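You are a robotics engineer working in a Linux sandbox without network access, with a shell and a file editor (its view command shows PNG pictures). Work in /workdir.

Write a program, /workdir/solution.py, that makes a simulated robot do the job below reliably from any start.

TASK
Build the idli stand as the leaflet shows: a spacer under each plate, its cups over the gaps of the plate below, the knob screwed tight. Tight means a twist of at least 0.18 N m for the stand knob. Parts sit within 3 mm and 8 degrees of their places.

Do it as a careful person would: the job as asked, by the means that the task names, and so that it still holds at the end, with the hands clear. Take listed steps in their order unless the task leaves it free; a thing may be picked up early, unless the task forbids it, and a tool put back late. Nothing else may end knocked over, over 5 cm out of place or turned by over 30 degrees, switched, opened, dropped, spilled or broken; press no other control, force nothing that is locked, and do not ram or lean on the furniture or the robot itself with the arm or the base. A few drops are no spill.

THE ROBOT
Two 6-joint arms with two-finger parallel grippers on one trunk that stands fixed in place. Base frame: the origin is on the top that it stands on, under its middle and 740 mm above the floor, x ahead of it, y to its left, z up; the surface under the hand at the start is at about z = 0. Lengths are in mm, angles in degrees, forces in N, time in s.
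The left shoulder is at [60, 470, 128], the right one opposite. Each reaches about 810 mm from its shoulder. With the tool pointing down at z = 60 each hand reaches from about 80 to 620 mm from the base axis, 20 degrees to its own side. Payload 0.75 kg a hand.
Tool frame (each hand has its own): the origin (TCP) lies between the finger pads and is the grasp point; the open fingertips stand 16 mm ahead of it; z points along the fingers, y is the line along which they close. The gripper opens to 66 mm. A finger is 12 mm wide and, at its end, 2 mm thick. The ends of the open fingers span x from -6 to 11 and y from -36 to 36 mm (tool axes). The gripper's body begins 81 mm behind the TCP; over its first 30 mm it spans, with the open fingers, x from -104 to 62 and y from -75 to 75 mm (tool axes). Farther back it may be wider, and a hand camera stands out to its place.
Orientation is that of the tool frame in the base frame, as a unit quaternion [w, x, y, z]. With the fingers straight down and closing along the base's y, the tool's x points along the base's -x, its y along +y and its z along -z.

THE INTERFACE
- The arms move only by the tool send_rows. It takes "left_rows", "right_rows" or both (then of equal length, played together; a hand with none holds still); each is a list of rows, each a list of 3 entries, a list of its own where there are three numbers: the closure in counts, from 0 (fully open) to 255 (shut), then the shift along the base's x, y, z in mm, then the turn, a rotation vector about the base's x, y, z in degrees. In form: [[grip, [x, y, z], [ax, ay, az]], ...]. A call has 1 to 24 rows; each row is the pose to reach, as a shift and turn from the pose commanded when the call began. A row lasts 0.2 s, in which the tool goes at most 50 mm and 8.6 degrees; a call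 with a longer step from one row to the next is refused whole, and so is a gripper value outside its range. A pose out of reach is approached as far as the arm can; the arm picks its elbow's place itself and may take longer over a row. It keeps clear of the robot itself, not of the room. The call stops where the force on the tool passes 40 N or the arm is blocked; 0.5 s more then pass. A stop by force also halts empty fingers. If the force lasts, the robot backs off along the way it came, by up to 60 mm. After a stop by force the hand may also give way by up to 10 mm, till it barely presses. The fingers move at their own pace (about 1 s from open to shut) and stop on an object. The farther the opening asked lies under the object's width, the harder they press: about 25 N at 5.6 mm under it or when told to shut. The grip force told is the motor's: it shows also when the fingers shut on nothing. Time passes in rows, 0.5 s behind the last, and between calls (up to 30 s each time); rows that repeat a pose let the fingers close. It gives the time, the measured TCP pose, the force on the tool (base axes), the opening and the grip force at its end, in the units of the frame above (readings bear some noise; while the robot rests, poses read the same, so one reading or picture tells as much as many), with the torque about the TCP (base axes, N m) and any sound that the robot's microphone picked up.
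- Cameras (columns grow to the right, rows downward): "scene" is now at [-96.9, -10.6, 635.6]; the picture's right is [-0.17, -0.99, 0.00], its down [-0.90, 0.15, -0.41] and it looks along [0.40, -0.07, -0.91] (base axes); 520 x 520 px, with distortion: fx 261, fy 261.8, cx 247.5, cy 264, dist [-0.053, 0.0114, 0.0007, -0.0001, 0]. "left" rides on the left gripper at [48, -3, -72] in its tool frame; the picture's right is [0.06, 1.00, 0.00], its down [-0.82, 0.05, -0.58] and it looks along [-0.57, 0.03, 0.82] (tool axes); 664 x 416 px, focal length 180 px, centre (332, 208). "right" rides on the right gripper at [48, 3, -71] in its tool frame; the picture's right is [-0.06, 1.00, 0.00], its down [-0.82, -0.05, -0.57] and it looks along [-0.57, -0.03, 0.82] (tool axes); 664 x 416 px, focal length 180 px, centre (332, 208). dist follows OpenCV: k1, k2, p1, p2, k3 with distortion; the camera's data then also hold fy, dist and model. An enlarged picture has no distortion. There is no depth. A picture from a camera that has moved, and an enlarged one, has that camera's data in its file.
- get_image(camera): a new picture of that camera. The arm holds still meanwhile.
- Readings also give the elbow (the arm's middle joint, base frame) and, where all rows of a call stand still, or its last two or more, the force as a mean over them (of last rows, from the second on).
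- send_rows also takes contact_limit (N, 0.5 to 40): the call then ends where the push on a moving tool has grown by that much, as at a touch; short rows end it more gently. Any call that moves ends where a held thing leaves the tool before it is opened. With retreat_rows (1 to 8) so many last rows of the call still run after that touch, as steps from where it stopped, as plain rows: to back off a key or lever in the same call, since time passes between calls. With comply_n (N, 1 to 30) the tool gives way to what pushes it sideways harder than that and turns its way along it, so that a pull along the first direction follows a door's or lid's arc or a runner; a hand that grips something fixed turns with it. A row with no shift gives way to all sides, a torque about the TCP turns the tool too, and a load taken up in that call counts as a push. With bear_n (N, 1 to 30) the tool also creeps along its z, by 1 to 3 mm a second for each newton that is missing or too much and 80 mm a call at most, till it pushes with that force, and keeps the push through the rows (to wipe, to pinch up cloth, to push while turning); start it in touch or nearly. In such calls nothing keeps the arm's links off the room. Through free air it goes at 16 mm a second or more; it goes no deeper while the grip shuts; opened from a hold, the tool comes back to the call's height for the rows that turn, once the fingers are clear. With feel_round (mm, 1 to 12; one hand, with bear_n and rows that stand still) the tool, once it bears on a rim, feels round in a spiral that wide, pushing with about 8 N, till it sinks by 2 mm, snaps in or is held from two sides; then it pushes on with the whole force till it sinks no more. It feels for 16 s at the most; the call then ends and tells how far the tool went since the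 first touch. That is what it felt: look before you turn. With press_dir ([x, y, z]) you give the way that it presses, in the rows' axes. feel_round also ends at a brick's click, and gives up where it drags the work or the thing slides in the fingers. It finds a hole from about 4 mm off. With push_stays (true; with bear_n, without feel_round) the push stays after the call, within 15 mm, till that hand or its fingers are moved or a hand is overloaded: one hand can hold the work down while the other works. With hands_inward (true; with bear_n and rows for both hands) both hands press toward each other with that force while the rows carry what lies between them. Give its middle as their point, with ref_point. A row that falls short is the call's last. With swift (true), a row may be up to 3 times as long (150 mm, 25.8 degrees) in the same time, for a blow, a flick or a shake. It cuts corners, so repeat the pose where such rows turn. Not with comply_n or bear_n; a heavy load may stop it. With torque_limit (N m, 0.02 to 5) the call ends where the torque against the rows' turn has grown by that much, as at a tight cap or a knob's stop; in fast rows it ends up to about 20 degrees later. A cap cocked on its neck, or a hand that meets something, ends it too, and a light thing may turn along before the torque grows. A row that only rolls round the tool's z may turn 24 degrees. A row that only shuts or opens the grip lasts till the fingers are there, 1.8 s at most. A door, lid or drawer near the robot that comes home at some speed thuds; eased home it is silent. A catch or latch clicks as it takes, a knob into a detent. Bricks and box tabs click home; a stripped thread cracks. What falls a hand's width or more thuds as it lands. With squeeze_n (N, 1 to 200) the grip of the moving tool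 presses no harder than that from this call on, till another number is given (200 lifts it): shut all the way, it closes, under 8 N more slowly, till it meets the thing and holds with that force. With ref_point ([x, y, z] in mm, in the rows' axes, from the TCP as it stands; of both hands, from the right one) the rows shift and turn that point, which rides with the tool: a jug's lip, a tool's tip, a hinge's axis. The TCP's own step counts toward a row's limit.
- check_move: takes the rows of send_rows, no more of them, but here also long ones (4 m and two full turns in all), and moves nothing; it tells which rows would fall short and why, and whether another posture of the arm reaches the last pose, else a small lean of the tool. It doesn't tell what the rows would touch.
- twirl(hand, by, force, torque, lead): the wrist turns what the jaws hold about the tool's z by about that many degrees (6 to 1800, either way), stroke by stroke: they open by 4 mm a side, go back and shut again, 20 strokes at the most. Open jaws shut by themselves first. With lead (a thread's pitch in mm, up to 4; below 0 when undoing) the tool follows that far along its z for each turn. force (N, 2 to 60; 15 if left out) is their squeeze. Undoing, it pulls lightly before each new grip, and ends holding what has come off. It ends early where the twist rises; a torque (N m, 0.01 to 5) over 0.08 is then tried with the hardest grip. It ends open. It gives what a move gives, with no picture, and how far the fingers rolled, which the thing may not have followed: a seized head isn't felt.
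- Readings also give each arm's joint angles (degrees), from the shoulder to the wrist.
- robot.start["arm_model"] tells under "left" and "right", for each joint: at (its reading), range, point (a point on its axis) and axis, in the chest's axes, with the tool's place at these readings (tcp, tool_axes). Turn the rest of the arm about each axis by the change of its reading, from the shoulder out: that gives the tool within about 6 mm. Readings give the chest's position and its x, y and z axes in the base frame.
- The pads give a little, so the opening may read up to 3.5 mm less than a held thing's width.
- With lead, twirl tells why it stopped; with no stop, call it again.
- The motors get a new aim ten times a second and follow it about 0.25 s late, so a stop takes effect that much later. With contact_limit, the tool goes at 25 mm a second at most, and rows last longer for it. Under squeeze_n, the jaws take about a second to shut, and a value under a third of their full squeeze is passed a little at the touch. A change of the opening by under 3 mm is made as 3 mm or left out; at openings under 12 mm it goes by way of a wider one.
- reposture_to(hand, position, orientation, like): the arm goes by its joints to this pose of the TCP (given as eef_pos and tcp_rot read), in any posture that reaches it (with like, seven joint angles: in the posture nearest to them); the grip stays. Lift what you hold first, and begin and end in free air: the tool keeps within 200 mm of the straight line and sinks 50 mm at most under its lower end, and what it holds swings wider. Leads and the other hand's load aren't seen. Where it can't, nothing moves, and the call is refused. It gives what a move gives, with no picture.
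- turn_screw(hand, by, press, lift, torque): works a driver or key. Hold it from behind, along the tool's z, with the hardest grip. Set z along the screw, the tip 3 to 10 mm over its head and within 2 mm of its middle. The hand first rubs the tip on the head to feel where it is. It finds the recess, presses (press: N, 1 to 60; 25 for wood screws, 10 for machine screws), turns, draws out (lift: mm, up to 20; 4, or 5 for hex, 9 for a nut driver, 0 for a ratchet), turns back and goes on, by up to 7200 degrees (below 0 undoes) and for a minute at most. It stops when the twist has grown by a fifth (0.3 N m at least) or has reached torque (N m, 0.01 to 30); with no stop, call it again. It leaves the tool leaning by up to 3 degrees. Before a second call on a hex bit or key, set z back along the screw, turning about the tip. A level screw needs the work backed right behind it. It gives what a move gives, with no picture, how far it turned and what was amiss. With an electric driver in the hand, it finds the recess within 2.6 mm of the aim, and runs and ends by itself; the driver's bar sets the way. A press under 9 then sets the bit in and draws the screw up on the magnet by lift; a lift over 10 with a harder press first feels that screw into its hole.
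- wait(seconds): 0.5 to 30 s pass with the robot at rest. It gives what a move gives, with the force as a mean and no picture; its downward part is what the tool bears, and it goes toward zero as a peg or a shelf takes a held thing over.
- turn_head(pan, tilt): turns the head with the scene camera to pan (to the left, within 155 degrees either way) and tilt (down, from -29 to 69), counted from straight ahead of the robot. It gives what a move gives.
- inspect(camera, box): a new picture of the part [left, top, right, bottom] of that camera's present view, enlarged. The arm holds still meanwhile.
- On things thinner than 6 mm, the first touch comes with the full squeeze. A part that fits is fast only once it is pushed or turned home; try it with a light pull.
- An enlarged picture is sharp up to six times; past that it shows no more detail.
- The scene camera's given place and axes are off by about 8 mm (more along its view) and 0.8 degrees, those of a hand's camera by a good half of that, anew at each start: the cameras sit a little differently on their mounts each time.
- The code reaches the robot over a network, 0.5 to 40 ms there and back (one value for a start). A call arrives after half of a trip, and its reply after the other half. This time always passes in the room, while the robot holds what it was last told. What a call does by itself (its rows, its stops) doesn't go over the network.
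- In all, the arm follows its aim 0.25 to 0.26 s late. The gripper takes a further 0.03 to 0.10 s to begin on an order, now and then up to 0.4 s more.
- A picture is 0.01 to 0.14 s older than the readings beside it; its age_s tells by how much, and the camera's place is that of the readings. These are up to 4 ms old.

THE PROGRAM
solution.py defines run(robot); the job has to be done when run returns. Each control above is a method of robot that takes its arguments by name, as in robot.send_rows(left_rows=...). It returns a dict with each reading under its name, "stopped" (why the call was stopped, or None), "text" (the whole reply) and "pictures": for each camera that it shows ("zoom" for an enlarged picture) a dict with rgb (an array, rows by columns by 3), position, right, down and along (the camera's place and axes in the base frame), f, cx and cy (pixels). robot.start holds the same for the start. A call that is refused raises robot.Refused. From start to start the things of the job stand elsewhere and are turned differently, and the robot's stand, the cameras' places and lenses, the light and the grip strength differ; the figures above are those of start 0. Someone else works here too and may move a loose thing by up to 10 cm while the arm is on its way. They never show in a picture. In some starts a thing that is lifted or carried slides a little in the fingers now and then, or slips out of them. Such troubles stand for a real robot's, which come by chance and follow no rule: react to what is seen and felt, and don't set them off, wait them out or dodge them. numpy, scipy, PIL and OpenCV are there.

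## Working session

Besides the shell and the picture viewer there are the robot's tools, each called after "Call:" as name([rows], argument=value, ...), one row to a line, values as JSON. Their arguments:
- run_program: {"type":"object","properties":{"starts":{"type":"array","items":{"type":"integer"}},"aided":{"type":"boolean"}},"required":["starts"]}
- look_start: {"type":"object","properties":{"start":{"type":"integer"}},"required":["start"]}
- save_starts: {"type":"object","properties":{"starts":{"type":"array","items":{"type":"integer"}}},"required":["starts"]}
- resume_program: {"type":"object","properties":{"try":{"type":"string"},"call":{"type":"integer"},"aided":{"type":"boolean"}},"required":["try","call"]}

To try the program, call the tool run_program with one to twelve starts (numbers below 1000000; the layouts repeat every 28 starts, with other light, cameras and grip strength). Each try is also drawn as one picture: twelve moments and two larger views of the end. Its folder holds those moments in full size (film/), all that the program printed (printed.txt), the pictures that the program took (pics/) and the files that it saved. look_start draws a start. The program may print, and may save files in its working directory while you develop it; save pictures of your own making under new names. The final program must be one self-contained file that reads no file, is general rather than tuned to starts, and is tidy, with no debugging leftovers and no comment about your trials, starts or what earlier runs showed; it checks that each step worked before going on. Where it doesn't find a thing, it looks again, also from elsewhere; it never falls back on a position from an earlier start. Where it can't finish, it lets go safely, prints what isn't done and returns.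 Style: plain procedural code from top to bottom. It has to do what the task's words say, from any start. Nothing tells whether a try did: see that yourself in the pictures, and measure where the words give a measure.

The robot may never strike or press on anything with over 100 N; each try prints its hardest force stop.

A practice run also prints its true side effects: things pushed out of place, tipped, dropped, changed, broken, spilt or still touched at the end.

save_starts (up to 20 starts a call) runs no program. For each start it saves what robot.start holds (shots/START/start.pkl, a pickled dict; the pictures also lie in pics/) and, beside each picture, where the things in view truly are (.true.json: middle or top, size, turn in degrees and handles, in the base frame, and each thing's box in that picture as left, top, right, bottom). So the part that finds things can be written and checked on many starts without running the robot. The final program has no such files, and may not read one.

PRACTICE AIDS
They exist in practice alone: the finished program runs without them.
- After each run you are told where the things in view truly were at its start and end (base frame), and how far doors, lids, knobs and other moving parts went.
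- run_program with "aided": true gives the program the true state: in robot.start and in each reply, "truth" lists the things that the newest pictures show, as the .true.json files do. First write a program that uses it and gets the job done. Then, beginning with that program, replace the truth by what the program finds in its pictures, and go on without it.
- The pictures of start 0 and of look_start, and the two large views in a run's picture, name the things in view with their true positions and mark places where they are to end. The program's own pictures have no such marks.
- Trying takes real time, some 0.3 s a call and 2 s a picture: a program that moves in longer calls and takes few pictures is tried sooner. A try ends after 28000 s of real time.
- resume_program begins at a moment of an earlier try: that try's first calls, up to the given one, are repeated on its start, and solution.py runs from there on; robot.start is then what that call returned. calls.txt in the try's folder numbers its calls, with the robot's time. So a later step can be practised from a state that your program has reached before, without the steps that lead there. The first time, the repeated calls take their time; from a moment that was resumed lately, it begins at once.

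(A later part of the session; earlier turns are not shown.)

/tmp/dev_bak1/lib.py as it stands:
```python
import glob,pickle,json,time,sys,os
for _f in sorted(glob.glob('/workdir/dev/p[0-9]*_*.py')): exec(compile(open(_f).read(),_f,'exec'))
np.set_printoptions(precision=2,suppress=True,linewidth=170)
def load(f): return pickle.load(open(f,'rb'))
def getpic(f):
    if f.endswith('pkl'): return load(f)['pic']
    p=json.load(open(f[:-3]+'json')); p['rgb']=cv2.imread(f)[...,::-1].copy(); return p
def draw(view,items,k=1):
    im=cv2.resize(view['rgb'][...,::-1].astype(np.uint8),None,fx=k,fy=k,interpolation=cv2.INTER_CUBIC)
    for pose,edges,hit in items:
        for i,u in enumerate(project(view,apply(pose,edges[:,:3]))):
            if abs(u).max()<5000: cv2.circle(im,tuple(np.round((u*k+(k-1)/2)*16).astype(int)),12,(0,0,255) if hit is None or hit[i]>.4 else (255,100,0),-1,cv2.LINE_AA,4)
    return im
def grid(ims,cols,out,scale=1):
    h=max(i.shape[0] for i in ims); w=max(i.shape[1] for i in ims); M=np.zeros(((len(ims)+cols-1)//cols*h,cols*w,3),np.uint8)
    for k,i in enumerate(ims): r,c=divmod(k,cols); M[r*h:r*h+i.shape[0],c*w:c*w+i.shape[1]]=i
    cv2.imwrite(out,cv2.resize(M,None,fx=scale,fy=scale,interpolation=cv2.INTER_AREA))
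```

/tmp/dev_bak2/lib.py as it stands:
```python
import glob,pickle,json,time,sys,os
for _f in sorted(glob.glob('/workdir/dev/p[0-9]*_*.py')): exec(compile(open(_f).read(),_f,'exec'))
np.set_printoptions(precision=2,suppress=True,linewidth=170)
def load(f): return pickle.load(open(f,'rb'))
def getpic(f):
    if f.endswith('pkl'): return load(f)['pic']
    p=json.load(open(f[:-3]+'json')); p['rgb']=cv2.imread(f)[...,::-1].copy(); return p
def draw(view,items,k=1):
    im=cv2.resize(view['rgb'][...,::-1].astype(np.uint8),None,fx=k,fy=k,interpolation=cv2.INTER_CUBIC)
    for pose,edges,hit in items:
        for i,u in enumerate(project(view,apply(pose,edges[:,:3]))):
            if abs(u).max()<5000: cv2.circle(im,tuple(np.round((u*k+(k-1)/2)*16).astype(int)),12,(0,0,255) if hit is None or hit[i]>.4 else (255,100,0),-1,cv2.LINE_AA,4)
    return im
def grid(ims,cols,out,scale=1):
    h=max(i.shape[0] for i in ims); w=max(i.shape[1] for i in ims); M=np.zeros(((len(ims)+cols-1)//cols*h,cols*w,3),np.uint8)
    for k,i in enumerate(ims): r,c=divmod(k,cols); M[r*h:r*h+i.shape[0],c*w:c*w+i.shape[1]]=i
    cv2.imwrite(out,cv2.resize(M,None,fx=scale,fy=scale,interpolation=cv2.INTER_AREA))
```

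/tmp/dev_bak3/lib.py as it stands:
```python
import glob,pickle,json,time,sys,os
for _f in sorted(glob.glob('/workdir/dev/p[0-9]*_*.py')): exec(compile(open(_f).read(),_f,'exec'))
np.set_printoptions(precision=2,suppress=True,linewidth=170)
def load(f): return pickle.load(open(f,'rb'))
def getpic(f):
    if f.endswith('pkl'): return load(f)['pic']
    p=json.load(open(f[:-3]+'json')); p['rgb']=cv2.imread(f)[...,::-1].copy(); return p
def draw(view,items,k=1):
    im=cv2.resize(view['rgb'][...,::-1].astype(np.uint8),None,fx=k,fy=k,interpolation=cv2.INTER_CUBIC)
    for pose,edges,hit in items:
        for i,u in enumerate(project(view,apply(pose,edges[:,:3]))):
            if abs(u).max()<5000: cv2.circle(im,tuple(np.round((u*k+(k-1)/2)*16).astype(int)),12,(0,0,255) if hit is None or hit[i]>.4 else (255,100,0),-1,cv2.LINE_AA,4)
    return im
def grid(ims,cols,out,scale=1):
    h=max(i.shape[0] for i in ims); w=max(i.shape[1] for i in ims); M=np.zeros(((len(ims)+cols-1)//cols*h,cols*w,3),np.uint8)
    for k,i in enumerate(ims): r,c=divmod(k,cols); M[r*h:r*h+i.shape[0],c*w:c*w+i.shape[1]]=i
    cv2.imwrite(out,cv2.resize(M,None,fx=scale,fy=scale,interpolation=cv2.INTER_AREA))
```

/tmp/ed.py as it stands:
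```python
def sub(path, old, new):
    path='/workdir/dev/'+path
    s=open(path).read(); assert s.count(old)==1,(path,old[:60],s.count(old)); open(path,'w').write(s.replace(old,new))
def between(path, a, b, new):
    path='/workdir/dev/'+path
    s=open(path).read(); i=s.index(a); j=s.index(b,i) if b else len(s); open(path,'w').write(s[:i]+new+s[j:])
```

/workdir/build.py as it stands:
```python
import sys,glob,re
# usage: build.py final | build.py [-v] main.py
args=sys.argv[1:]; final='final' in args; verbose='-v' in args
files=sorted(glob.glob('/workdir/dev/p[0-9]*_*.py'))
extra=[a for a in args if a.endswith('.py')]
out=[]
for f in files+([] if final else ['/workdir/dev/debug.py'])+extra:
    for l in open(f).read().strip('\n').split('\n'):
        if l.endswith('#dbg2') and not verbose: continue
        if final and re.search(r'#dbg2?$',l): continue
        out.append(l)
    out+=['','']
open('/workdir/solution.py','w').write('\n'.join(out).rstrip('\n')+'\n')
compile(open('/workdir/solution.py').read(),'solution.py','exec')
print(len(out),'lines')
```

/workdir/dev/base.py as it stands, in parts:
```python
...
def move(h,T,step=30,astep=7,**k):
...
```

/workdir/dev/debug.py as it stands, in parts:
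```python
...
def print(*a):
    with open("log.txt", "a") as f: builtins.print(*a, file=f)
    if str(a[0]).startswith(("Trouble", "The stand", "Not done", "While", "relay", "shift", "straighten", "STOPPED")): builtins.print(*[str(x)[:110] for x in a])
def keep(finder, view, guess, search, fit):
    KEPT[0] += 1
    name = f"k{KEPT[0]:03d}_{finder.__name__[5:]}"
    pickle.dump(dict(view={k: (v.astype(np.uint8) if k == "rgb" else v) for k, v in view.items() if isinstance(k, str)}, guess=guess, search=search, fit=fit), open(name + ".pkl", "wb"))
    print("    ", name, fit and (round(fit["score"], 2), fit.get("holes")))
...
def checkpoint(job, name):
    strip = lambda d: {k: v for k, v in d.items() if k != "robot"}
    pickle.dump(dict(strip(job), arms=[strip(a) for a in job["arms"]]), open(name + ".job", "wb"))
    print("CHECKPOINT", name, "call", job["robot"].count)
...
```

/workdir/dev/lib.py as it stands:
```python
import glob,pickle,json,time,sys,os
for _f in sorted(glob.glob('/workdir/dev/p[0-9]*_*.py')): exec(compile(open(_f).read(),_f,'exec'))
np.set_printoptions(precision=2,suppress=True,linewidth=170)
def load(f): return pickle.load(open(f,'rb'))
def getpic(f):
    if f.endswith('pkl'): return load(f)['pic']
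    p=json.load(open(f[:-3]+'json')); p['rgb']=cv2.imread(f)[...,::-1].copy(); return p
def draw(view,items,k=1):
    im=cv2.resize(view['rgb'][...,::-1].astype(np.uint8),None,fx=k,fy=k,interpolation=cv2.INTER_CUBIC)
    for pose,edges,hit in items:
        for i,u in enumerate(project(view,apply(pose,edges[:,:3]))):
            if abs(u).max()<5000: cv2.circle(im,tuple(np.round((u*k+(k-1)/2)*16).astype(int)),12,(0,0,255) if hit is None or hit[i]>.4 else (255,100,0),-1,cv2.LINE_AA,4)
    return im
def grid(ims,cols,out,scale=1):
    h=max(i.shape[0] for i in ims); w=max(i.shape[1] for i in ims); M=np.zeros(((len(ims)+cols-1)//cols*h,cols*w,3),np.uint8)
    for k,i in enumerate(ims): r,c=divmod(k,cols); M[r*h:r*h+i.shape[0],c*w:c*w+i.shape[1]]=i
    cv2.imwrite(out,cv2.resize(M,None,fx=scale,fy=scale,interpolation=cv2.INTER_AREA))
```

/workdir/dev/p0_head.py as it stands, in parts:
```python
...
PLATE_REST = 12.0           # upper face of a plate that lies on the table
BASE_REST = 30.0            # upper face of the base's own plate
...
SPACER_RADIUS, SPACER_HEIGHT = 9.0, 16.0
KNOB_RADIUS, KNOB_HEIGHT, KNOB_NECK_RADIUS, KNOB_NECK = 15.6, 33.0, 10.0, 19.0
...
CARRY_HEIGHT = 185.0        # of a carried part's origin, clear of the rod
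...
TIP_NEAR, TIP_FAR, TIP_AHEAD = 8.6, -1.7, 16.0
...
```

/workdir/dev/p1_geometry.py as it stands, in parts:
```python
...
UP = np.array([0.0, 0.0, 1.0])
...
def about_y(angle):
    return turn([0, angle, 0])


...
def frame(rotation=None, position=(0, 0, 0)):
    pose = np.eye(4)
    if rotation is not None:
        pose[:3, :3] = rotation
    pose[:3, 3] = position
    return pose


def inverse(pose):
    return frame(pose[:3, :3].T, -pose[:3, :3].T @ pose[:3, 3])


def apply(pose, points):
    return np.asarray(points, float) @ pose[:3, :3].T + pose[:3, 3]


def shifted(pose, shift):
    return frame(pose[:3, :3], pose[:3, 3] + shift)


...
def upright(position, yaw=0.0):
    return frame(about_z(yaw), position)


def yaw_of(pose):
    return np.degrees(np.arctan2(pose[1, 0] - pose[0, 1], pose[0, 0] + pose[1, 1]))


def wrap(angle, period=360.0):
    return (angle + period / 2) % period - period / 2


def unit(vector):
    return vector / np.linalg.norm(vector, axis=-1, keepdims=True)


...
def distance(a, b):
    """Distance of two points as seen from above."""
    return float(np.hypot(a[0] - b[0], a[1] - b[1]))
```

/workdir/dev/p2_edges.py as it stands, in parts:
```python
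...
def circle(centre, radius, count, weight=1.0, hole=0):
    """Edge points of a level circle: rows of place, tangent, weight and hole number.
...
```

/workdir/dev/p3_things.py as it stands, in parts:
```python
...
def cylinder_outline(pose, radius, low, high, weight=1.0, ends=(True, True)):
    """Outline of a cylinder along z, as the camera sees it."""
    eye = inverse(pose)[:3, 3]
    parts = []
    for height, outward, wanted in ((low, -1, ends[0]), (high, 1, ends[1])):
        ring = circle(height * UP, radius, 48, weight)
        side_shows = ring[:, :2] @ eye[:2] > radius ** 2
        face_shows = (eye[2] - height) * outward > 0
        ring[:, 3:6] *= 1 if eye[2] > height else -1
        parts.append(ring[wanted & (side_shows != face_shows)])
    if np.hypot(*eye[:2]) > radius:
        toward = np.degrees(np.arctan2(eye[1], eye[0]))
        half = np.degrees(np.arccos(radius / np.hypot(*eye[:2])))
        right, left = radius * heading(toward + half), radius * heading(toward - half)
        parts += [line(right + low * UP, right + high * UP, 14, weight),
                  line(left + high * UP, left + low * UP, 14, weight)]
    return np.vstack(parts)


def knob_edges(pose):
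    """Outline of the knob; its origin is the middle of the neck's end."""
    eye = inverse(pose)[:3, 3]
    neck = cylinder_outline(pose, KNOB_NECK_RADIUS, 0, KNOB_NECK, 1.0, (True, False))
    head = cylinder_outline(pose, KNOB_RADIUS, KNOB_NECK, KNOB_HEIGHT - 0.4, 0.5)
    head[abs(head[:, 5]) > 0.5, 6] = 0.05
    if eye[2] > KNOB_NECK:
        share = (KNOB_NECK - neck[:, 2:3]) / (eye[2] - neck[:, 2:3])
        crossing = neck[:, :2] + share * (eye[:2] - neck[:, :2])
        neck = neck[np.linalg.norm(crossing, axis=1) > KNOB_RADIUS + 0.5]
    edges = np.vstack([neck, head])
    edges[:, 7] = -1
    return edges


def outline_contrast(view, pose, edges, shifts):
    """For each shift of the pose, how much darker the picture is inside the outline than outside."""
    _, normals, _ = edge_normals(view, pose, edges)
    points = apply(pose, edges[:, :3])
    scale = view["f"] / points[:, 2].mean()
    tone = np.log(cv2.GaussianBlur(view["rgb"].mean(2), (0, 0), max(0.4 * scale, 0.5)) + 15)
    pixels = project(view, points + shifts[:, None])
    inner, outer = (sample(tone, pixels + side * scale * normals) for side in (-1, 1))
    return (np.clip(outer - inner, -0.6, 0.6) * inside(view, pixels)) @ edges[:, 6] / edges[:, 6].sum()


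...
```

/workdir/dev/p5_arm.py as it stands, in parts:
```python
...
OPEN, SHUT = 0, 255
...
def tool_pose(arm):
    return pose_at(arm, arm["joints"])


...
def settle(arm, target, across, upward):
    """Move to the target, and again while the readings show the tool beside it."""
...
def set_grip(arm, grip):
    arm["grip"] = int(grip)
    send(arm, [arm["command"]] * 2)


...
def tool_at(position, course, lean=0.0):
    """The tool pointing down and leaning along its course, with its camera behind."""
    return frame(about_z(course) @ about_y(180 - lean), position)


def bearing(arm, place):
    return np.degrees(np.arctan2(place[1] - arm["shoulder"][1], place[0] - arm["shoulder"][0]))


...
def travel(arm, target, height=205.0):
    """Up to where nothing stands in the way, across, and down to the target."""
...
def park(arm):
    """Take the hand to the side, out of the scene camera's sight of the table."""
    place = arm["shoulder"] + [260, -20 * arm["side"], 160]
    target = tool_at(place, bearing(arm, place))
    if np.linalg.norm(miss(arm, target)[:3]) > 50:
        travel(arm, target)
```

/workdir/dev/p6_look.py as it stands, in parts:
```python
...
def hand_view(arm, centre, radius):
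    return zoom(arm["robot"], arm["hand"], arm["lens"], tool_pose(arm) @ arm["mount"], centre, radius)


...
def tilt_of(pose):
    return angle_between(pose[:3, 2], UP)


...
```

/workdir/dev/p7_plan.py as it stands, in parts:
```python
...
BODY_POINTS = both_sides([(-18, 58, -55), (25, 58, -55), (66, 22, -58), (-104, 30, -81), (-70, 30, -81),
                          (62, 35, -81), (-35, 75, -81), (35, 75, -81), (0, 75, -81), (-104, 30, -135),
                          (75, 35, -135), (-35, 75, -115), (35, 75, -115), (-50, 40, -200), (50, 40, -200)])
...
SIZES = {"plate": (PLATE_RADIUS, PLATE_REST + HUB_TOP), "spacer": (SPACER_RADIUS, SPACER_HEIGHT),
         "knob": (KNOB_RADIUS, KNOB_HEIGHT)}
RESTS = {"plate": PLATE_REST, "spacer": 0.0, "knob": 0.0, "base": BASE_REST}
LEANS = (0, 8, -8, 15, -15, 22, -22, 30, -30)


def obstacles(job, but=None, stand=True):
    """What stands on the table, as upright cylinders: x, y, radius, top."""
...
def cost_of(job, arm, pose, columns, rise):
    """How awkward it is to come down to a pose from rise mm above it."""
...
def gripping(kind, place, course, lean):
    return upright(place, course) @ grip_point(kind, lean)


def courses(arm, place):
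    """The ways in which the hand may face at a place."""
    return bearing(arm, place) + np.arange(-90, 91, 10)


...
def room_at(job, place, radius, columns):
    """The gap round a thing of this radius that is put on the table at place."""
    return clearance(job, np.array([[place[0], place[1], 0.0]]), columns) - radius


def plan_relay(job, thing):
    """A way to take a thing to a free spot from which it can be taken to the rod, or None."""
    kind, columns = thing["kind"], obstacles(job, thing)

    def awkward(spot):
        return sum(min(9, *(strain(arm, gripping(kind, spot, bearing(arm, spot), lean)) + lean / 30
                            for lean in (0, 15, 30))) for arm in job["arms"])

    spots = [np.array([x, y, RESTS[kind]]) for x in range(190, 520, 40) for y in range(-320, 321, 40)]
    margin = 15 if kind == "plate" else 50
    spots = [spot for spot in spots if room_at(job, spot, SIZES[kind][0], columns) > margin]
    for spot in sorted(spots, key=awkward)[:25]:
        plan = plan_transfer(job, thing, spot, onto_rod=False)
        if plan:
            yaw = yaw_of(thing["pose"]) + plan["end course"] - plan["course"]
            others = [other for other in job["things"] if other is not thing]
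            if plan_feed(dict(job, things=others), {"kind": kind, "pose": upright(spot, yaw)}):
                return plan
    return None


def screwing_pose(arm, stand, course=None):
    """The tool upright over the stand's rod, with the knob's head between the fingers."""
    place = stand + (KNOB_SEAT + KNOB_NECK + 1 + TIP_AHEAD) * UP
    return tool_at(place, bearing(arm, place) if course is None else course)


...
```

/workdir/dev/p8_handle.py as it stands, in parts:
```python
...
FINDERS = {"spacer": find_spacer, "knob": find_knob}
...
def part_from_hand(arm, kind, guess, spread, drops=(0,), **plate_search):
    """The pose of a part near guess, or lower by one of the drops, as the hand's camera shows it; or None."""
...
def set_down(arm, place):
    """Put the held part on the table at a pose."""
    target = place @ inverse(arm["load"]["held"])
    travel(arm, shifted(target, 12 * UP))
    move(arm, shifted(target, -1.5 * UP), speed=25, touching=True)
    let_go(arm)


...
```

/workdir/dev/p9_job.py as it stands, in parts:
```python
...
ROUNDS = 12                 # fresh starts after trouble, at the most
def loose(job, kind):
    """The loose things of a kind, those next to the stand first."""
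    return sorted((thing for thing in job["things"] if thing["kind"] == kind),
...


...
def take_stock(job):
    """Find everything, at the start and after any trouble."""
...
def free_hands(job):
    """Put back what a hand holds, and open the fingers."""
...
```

```bash
cd /workdir && grep -n -A32 "STOPPED" runs/027_start149/log.txt | cut -c1-200; grep -n -B8 "fingers missed" runs/027_start149/log.txt | cut -c1-200; cat runs/027*/log.txt | grep SOUND | sort | uniq -c | sort -rn | head
```

```text
156:STOPPED stopped in row 14 (left hand): the held thing left the tool; the comma [268.  97. 198.] spacer
157-Trouble: the left arm was stopped: stopped in row 14 (left hand): the held thing left the tool; the commanded pose is now the measured one
158-CHECKPOINT t178 call 178
159-     k084_plate (0.74, 12)
160-  stand [199.3  12.1  98.1] 1.3 0.11 12 0.74
161-     k085_spacer None
162-  spacer shows 0.6 0.05
163-     k086_plate (0.64, 12)
164-survey [('p', [462.0, -238.0]), ('s', [377.0, 188.0])] [[481.0, 404.0], [475.0, -20.0]]
165-     k087_knob None
166-elsewhere left [339.  18.   0.] [('p', [462.0, -238.0]), ('s', [377.0, 188.0])]
167-     k088_knob None
168-     k089_knob (np.float64(0.25), None)
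169-elsewhere left [430. 300.   0.] [('p', [462.0, -238.0]), ('s', [377.0, 188.0]), ('k', [446.0, 281.0])]
170-CHECKPOINT c194 call 194
171-spacer left -8 -52 -43 0.5 t 231.4 call 194
172-     k090_spacer None
173-Trouble: the spacer isn't where it was seen
174-CHECKPOINT t196 call 196
175-     k091_plate (0.75, 12)
176-  stand [199.3  12.1  98.1] 1.3 0.11 12 0.75
177-     k092_spacer None
178-  spacer shows 0.59 0.05
179-     k093_plate (0.63, 12)
180-survey [('p', [462.0, -238.0])] [[481.0, 404.0], [475.0, -20.0]]
181-     k094_knob None
182-     k095_spacer None
183-elsewhere left [339.  18.   0.] [('p', [462.0, -238.0])]
184-     k096_knob None
185-     k097_spacer None
186-     k098_knob (np.float64(0.25), None)
187-elsewhere left [430. 300.   0.] [('p', [462.0, -238.0]), ('k', [447.0, 281.0])]
188-     k099_knob None
54-     k034_spacer None
55-  spacer shows 0.01 0.57
56-CHECKPOINT c74 call 74
57-plate right 15 119 80 1.3 t 82.6 call 74
58-     k035_plate (0.63, 9)
59-  saw plate [ 0.03 -0.57  0.01] 0.12
60-     k036_plate (0.58, 9)
61-  saw plate [-0.05  0.39  0.12] 0.32
62:Trouble: the fingers missed the plate
```

```bash
cd /workdir && python3 show.py /tmp/a.png 2 1 runs/027_start149/k089*.pkl runs/027_start149/k090*.pkl runs/027_start149/k095*.pkl runs/027_start149/k088*.pkl; grep -n -A8 "fingers missed" runs/027_start149/log.txt | cut -c1-200
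```

```text
62:Trouble: the fingers missed the plate
63-CHECKPOINT t84 call 84
64-     k037_plate (0.77, 12)
65-  stand [199.1   9.7  29.3] 1.3 0.07 12 0.77
66-     k038_plate (0.78, 12)
67-     k039_plate (0.83, 12)
68-     k040_plate (0.63, 12)
69-survey [('p', [148.0, 266.0]), ('p', [55.0, -137.0]), ('p', [462.0, -238.0]), ('s', [324.0, 210.0]), ('s', [308.0, 276.0]), ('k', [397.0, 234.0])] [[481.0, 404.0], [475.0, -20.0]]
70-CHECKPOINT c95 call 95
```

View /tmp/a.png

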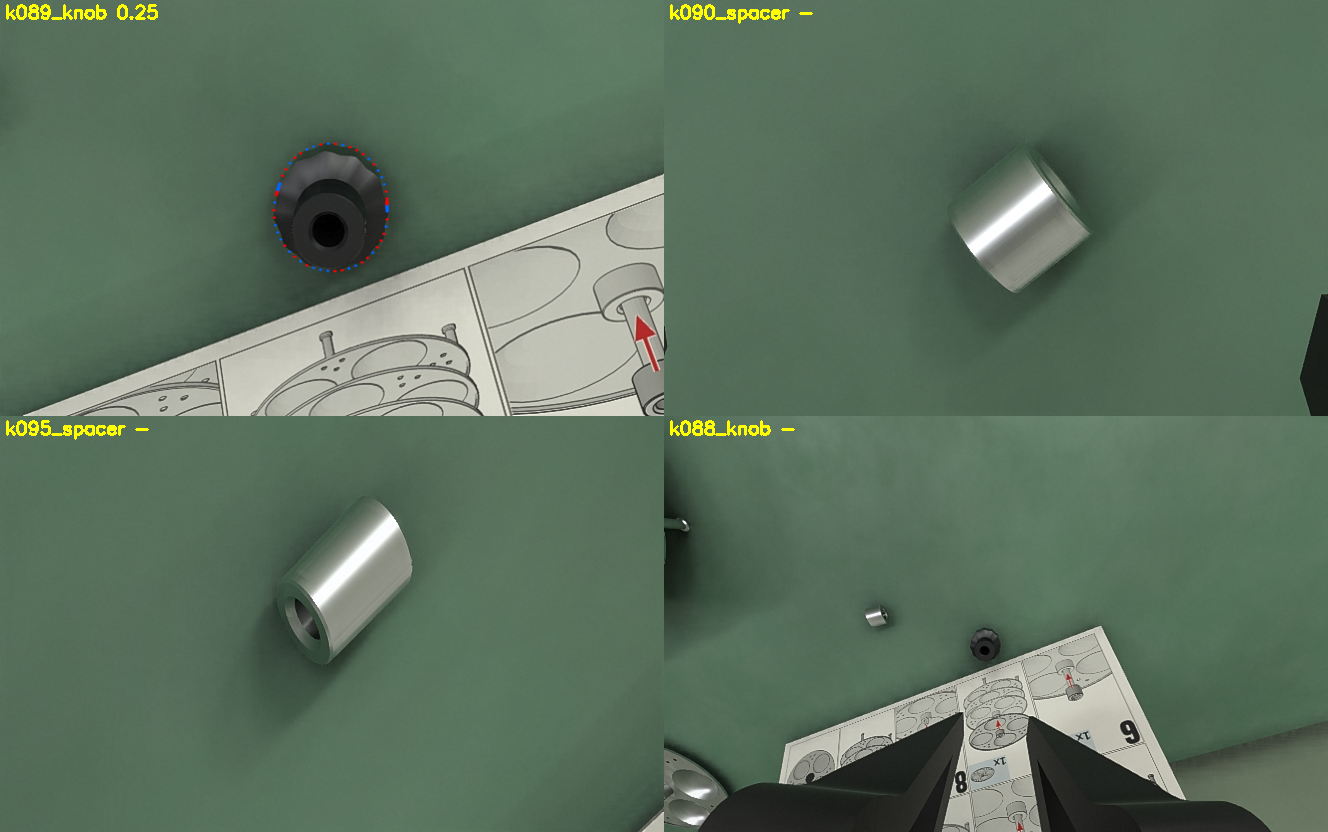

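```bash
cd /workdir && for d in runs/025_*; do echo $d; grep -E "dropped|^survey" $d/log.txt | tail -5 | cut -c1-200; done; python3 show.py /tmp/a.png 3 0.9 $(for d in runs/025_*; do ls $d/k*knob.pkl | tail -1; done)
```

```text
runs/025_start86
survey [('p', [175.0, -257.0]), ('p', [296.0, 247.0]), ('p', [449.0, -356.0]), ('s', [458.0, 48.0]), ('s', [344.0, 94.0]), ('k', [441.0, 92.0]), ('s', [469.0, -127.0])] [[576.0, 334.0], [554.0, -88.0]
shift dropped spacer 85 [457.  47.]
shift dropped spacer 185 [ 470. -126.]
shift dropped knob 85 [442.  90.]
survey [('p', [175.0, -257.0]), ('p', [296.0, 247.0]), ('p', [449.0, -356.0]), ('s', [551.0, -228.0]), ('k', [442.0, 93.0]), ('s', [254.0, 116.0]), ('s', [503.0, 123.0])] [[576.0, 334.0], [554.0, -88.
runs/025_start88
shift dropped spacer 35 [365. -40.]
shift dropped spacer 85 [337. 115.]
shift dropped spacer 185 [259. 314.]
shift dropped knob 35 [295.  56.]
survey [('p', [94.0, 265.0]), ('p', [58.0, -270.0]), ('p', [445.0, -316.0]), ('s', [364.0, -42.0]), ('s', [337.0, 114.0]), ('k', [293.0, 53.0])] [[430.0, 371.0], [428.0, -51.0]]
runs/025_start90
shift dropped spacer 35 [295. 156.]
shift dropped spacer 85 [444. -98.]
shift dropped spacer 185 [338. 234.]
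shift dropped knob 185 [363. 127.]
survey [('p', [136.0, 265.0]), ('p', [133.0, -255.0]), ('p', [390.0, -272.0]), ('k', [361.0, 129.0]), ('s', [246.0, 97.0]), ('s', [214.0, 133.0]), ('s', [444.0, -99.0])] [[468.0, 418.0], [473.0, -2.0]
runs/025_start92
shift dropped spacer 35 [317. -33.]
shift dropped spacer 85 [362. 200.]
shift dropped spacer 185 [266. 279.]
shift dropped knob 185 [302. 215.]
survey [('p', [141.0, -260.0]), ('p', [79.0, 229.0]), ('p', [394.0, -212.0]), ('s', [315.0, -32.0]), ('s', [364.0, 202.0]), ('k', [359.0, 266.0]), ('s', [266.0, 278.0])] [[432.0, 418.0], [438.0, -4.0]
runs/025_start94
shift dropped spacer 35 [283. 123.]
shift dropped spacer 85 [358. 163.]
shift dropped spacer 185 [409. 130.]
shift dropped knob 185 [223.  98.]
survey [('p', [156.0, 269.0]), ('p', [239.0, -280.0]), ('p', [512.0, -206.0]), ('k', [334.0, -74.0]), ('s', [274.0, 93.0]), ('s', [283.0, 150.0]), ('s', [408.0, 129.0])] [[454.0, 387.0], [462.0, -35.0
runs/025_start96
shift dropped spacer 35 [355.  95.]
shift dropped spacer 85 [373. 173.]
shift dropped spacer 185 [314. 257.]
shift dropped knob 185 [230. 231.]
survey [('p', [104.0, -283.0]), ('p', [57.0, 251.0]), ('p', [424.0, -161.0]), ('s', [371.0, 242.0]), ('s', [306.0, 248.0]), ('s', [321.0, 72.0]), ('k', [232.0, 229.0])] [[422.0, 445.0], [414.0, 20.0]]
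```

View /tmp/a.png

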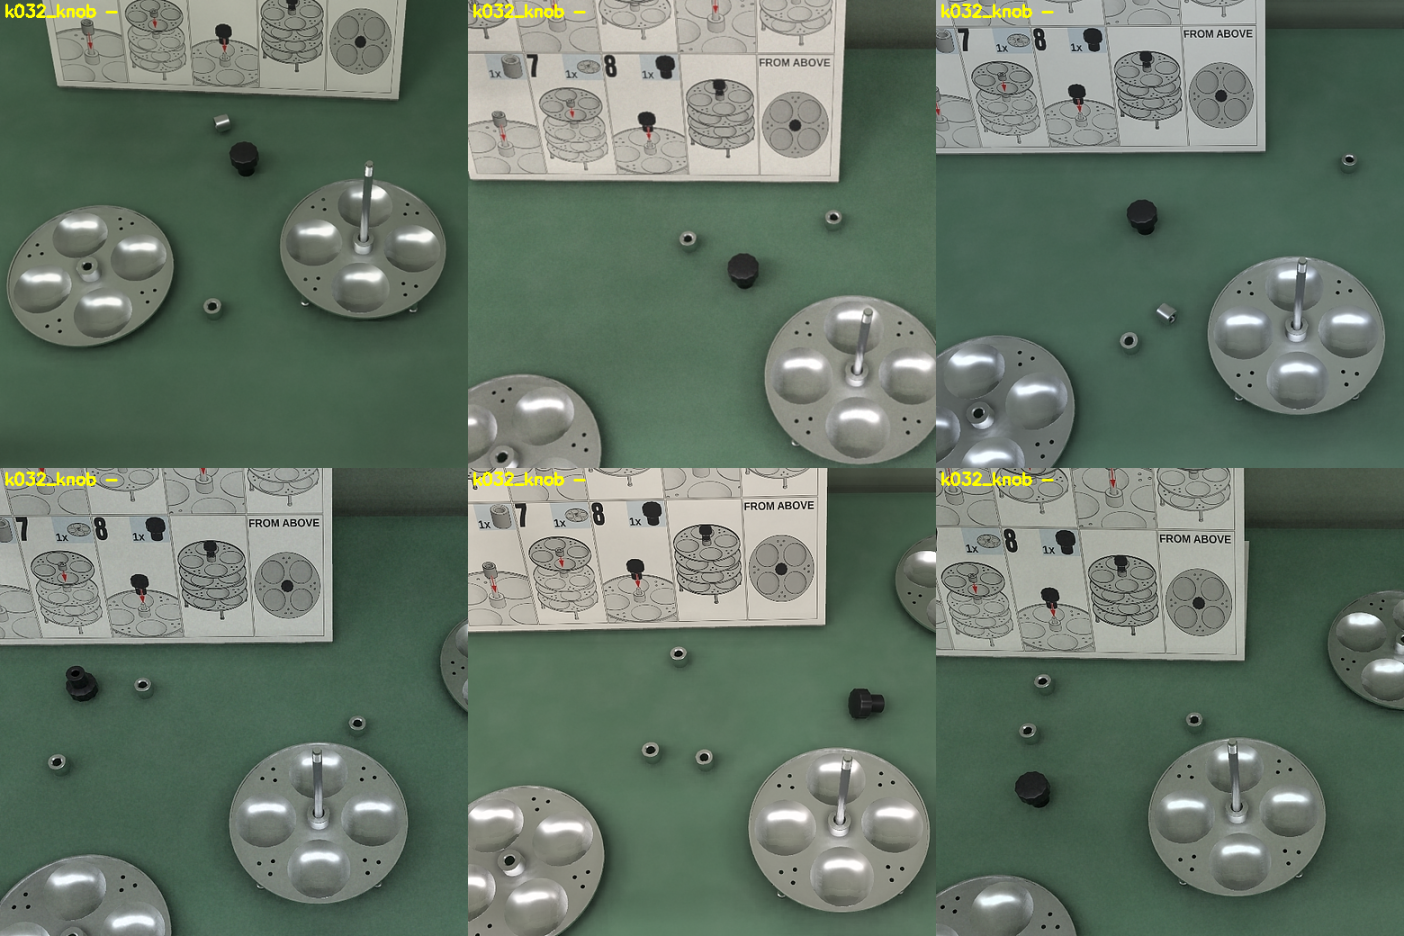

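```bash
cd /workdir && rm -rf /tmp/dev_bak4 && cp -r dev /tmp/dev_bak4 && cat > /tmp/t2.py <<'E'
exec(open('/workdir/dev/lib.py').read())
job=load('runs/027_start149/c194.job')
between=np.array([(TIP_NEAR+TIP_FAR)/2,0,TIP_AHEAD-4.5])
def pinching(p,c,l): return tool_at(p,c,l)@frame(position=-between)
cols=obstacles(dict(job,things=[]),stand=False)
job.pop('leaflet')
for arm in job['arms'][:1]:
  for y in range(400,-201,-75):
    row=[]
    for x in range(150,560,50):
        p=np.array([x,y,9.])
        ok=[ ''.join('#' if np.isfinite(cost_of(job,arm,pinching(p,c,l),cols,190)) else '.' for c in bearing(arm,p)+np.arange(-90,91,30)) for l in (37,-37)]
        row.append('/'.join(ok))
    print(y,' '.join(row))
p=np.array([300,200,9.])
for l in (30,37,42,-30,-37,-42): print(l, apply(pinching(p,0,l),BODY_POINTS)[:,2].min().round(1))
E
python3 /tmp/t2.py; python3 - <<'E'
import cv2,pickle,glob
import numpy as np
d=pickle.load(open(sorted(glob.glob('/workdir/runs/025_start94/k*knob.pkl'))[-1],'rb'))['view']['rgb'][...,::-1]
e=pickle.load(open(sorted(glob.glob('/workdir/runs/025_start92/k*knob.pkl'))[-1],'rb'))['view']['rgb'][...,::-1]
im=np.hstack([d[225:295,405:475],e[205:275,55:125]])
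cv2.imwrite('/tmp/a.png',cv2.resize((255*(im/255.)**.55).astype(np.uint8),None,fx=6,fy=6,interpolation=cv2.INTER_CUBIC))
E
```

```text
400 ......./....... ......./..###.. ......./####### ......./####### .##.##./####### .##.##./####### .##.##./##...## .##.##./##...## .##.##./#.....#
325 ......./..####. ......./.###### ......./####### ..#.#../####### .##.##./####### .##.##./###.### .##.##./##...## .##.##./##...## .##.##./#.....#
250 ......./...#### ......./..##### .##.#../.###### .##.##./####### .##.##./###.### .##.##./##...## .##.##./##...## .##.##./#.....# .##.##./#.....#
175 .##..../...#### .##..../..##### .##.#../.##.### .##.##./##..### .##.##./##...## .##.##./##...## .##.##./#.....# .##.##./#.....# .#####./.......
100 .##..../....### .##..../.....## .##..../.....## .##.##./.#...## .##.##./##...## .##.##./#.....# .##.##./#.....# .#####./....... .#####./.......
25 .##..../.....## .##..../.....## .##..../......# .##.#../......# .##.##./#.....# .##.##./....... .#####./....... ..###../....... ..###../.......
-50 .##..../......# .##..../......# .##..../....... .####../....... .#####./....... ..###../....... ..###../....... ...#.../....... ......./.......
-125 .#...../....... ..#..../....... ..##.../....... ..##.../....... ..###../....... ......./....... ......./....... ......./....... ......./.......
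-200 ......./....... ......./....... ......./....... ......./....... ......./....... ......./....... ......./....... ......./....... ......./.......
30 37.9
37 26.9
42 18.8
-30 35.4
-37 18.2
-42 5.8
```

View /tmp/a.png

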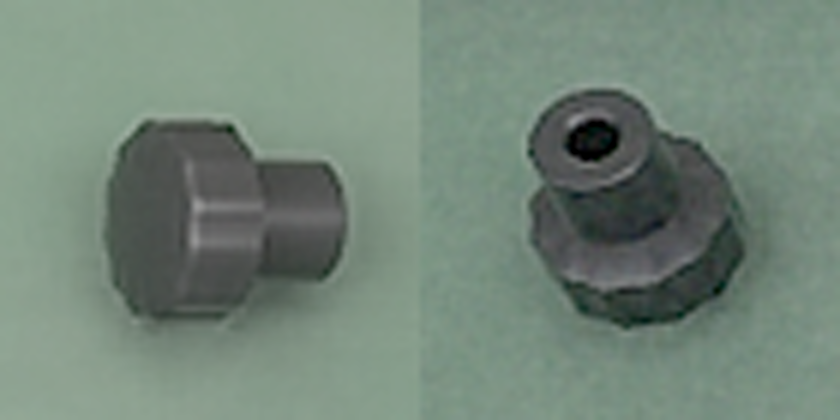

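```bash
cd /workdir && cat > /tmp/e2.py <<'E'
exec(open('/tmp/ed.py').read())
# ---- vision
between('p3_things.py','def knob_edges(','def outline_contrast(','''def uncovered(pose, edges, radius, low, high):
    """Those edge points that the camera doesn't see in line with a cylinder along z."""
    sights = unit(inverse(pose)[:3, 3] - edges[:, :3])
    x, y, z = (edges[:, :3] + np.arange(-40, 41)[:, None, None] * sights).T
    return edges[~((np.hypot(x, y) < radius) & (z > low) & (z < high)).any(1)]


def knob_edges(pose):
    """Outline of the knob; its origin is the middle of the neck's end."""
    neck = cylinder_outline(pose, KNOB_NECK_RADIUS, 0, KNOB_NECK, 1.0, (True, False))
    head = cylinder_outline(pose, KNOB_RADIUS, KNOB_NECK, KNOB_HEIGHT - 0.4, 0.5)
    head[abs(head[:, 5]) > 0.5, 6] = 0.05
    edges = np.vstack([uncovered(pose, neck, KNOB_RADIUS + 0.5, KNOB_NECK, KNOB_HEIGHT),
                       uncovered(pose, head, KNOB_NECK_RADIUS + 0.5, 0, KNOB_NECK)])
    edges[:, 7] = -1
    return edges


''')
sub('p3_things.py','''    eye = inverse(pose)[:3, 3]
    bore = circle(''','''    eye = inverse(pose)[:3, 3]
    if eye[2] < SPACER_HEIGHT + 0.15 * np.hypot(*eye[:2]):
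        return cylinder_outline(pose, SPACER_RADIUS, 0.2, SPACER_HEIGHT - 0.2)
    bore = circle(''')
open('/workdir/dev/p3_things.py','a').write('''

RIMS = {"spacer": [(SPACER_RADIUS, 0), (SPACER_RADIUS, SPACER_HEIGHT)],
        "knob": [(KNOB_NECK_RADIUS, 0), (KNOB_RADIUS, KNOB_NECK), (KNOB_RADIUS, KNOB_HEIGHT)]}


def resting(kind, tilt):
    """The pose of a spacer or knob that rests on the table over the origin, its top tilted toward x."""
    rotation = about_y(tilt)
    rise = max(radius * abs(rotation[2, 0]) - z * rotation[2, 2] for radius, z in RIMS[kind])
    return frame(rotation, [-rotation[0, 2] * RIMS[kind][-1][1] / 2, 0, rise])
''')
# ---- planning
sub('p7_plan.py','''    spots = [np.array([x, y, RESTS[kind]]) for x in range(190, 520, 40) for y in range(-320, 321, 40)]
    margin = 15 if kind == "plate" else 50
    spots = [spot for spot in spots if room_at(job, spot, SIZES[kind][0], columns) > margin]
    for spot in sorted(spots, key=awkward)[:25]:
''','''    for spot in sorted(free_spots(job, thing), key=awkward)[:25]:
''')
sub('p7_plan.py','''    kind, columns = thing["kind"], obstacles(job, thing)

    def awkward''','''    kind = thing["kind"]

    def awkward''')
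sub('p7_plan.py','def plan_relay(','''def free_spots(job, thing):
    """Places on the table with room for a thing."""
    kind, columns = thing["kind"], obstacles(job, thing)
    height, margin = (PLATE_REST, 15) if kind == "plate" else (0, 50)
    spots = [np.array([x, y, height], float) for x in range(190, 520, 40) for y in range(-320, 321, 40)]
    return [spot for spot in spots if room_at(job, spot, SIZES[kind][0], columns) > margin]


def plan_relay(''')
sub('p7_plan.py','''RESTS = {"plate": PLATE_REST, "spacer": 0.0, "knob": 0.0, "base": BASE_REST}
''','')
sub('p7_plan.py','''LEANS = (0, 8, -8, 15, -15, 22, -22, 30, -30)
''','''LEANS = (0, 8, -8, 15, -15, 22, -22, 30, -30)
FULL_LEAN = 37              # with more, the gripper's body comes too near the table
''')
sub('p7_plan.py','def screwing_pose(','''def pinching(kind, place, course, lean, tilt, along):
    """The tool's pose that grips a tilted spacer or knob so far along its axis."""
    point = apply(upright(place, course) @ resting(kind, tilt), along * UP)
    return tool_at(point, course, lean) @ frame(position=[-(TIP_NEAR + TIP_FAR) / 2, 0, 4.5 - TIP_AHEAD])


def plan_righting(job, thing):
    """A way to stand a fallen part up: gripped with a lean to one side, put down with a lean to the other.

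    Where the hand can't lean so far, the part is first laid as it is where the hand can.
    """
    kind, place, columns = thing["kind"], thing["pose"][:3, 3], obstacles(job, thing)
    headlong = thing["tilt"] == 180
    along = SPACER_HEIGHT / 2 if kind == "spacer" else KNOB_NECK / 2 if headlong else (KNOB_NECK + KNOB_HEIGHT) / 2

    def cost(arm, where, course, lean, tilt):
        return cost_of(job, arm, pinching(kind, where, course, lean, tilt, along), columns, CARRY_HEIGHT)

    picks = []
    for arm in job["arms"]:
        for course in yaw_of(thing["pose"]) + np.arange(0, 360, 10 if headlong else 180):
            ahead = 1 if abs(wrap(course - yaw_of(thing["pose"]))) < 90 else -1
            for side in (1, -1) if headlong or kind == "spacer" else (ahead,):
                for lean in (*LEANS, -side * FULL_LEAN):
                    spare = FULL_LEAN + side * lean
                    price = cost(arm, place, course, lean, side * thing["tilt"])
                    price += spare / 7 if spare < 8 else 30 + (lean / 18) ** 2
                    picks.append((price, arm, course, lean, side, spare < 8))
    for price, arm, course, lean, side, rights in sorted(picks, key=lambda pick: pick[0])[:6]:
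        tilt = side * thing["tilt"]
        end_lean = side * FULL_LEAN if rights else lean
        stances = [(end_lean, tilt + lean - end_lean)] + ([] if rights else [(-side * FULL_LEAN, tilt)])
        ends = [(sum(cost(arm, spot, end, *stance) for stance in stances) + distance(spot, place) / 200, spot, end)
                for spot in free_spots(job, thing) for end in courses(arm, spot)[::2]]
        end_price, spot, end = min(ends, key=lambda end: end[0], default=(np.inf, None, None))
        if np.isfinite(price + end_price):
            return {"cost": price + end_price, "arm": arm, "thing": thing, "course": course, "lean": lean,
                    "tilt": tilt, "along": along, "goal": upright(spot, end) @ resting(kind, stances[0][1])}
    return None


def screwing_pose(''')
E
python3 /tmp/e2.py && cat > dev/x9.py <<'E'
def plan_topple(job, thing, tilt0=0):
    kind, place, columns = thing["kind"], thing["pose"][:3, 3], obstacles(job, thing)
    along = 8 if kind == "spacer" else 26
    cost = lambda arm, where, course, lean, tilt: cost_of(job, arm, pinching(kind, where, course, lean, tilt, along), columns, CARRY_HEIGHT)
    picks = sorted([(cost(arm, place, c, l, 0), arm, c, l) for arm in job["arms"] for c in courses(arm, place) for l in (37, -37)], key=lambda p: p[0])
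    price, arm, course, lean = picks[0]
    if not np.isfinite(price): return None
    ends = [(cost(arm, s, e, -lean, 2 * lean) + RNG.random() * 3 + distance(s, place) / 100, s, e) for s in free_spots(job, thing) for e in courses(arm, s)[::2]]
    p, spot, end = min(ends, key=lambda e: e[0])
    return dict(arm=arm, course=course, lean=lean, along=along, goal=upright(spot, end) @ resting(kind, 2 * lean), spot=spot, end=end) if np.isfinite(p) else None

def topple(job, thing):
    plan = plan_topple(job, thing)
    if not plan: return None
    arm, kind = plan["arm"], thing["kind"]
    place = thing["pose"][:3, 3] * [1, 1, 0]
    arm["grip"] = OPEN
    for rise in (70, 30):
        travel(arm, shifted(pinching(kind, place, plan["course"], plan["lean"], 0, plan["along"]), rise * UP))
        pose = part_from_hand(arm, kind, upright(place), 14)
        if pose is None: print("shift not seen"); park(arm); return None
        eye = (tool_pose(arm) @ arm["mount"])[:3, 3]
        print("  saw", kind, (pose[:3, 3] - place).round(2), round(tilt_of(pose), 2))
        place = eye + (pose[:3, 3] - eye) * eye[2] / (eye[2] - pose[2, 3])
    grasp = pinching(kind, place, plan["course"], plan["lean"], 0, plan["along"])
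    move(arm, shifted(grasp, 7 * UP), speed=60); settle(arm, grasp, 1.5, 1.0)
    home = upright(place, plan["course"])
    arm["load"] = {"kind": kind, "home": home, "held": inverse(tool_pose(arm)) @ home}
    set_grip(arm, SHUT)
    print("shift topple", kind, arm["hand"], plan["lean"], round(plan["course"]), round(plan["end"]), plan["spot"], arm["width"])
    move(arm, shifted(tool_pose(arm), 25 * UP), speed=60)
    set_down(arm, plan["goal"])
    thing["pose"] = upright(plan["spot"], plan["end"] + (180 if plan["lean"] < 0 else 0))
    return arm

def HOOK(job):
    global RNG
    take_stock(job)
    RNG = np.random.default_rng(int(abs(job["stand"][0, 3]) * 1000))
    for thing in loose(job, "spacer")[:2] + loose(job, "knob"):
        try:
            arm = topple(job, thing)
            if not arm: continue
            kind = thing["kind"]; place = thing["pose"][:3, 3]
            for k in range(4):
                columns = obstacles(job, thing)
                opts = [shifted(gripping(kind, place, c, l), 75 * UP) for c in courses(arm, place) for l in LEANS + (37, -37)]
                opts = [p for p in opts if cost_of(job, arm, p, columns, 100) < 2]
                travel(arm, opts[RNG.integers(len(opts))])
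                view = hand_view(arm, place + SIZES[kind][1] / 2 * UP, 1.5 * SIZES[kind][0] + 25)
                keep(FINDERS[kind], view, thing["pose"], {"fallen": 1}, None)
            park(arm)
        except Trouble as t:
            print("Trouble", t); free_hands(job)
    checkpoint(job, f"c{job['robot'].count}")
    global ROUNDS; ROUNDS = 0
    return job
E
python3 build.py dev/x9.py
```

```text
1835 lines
```

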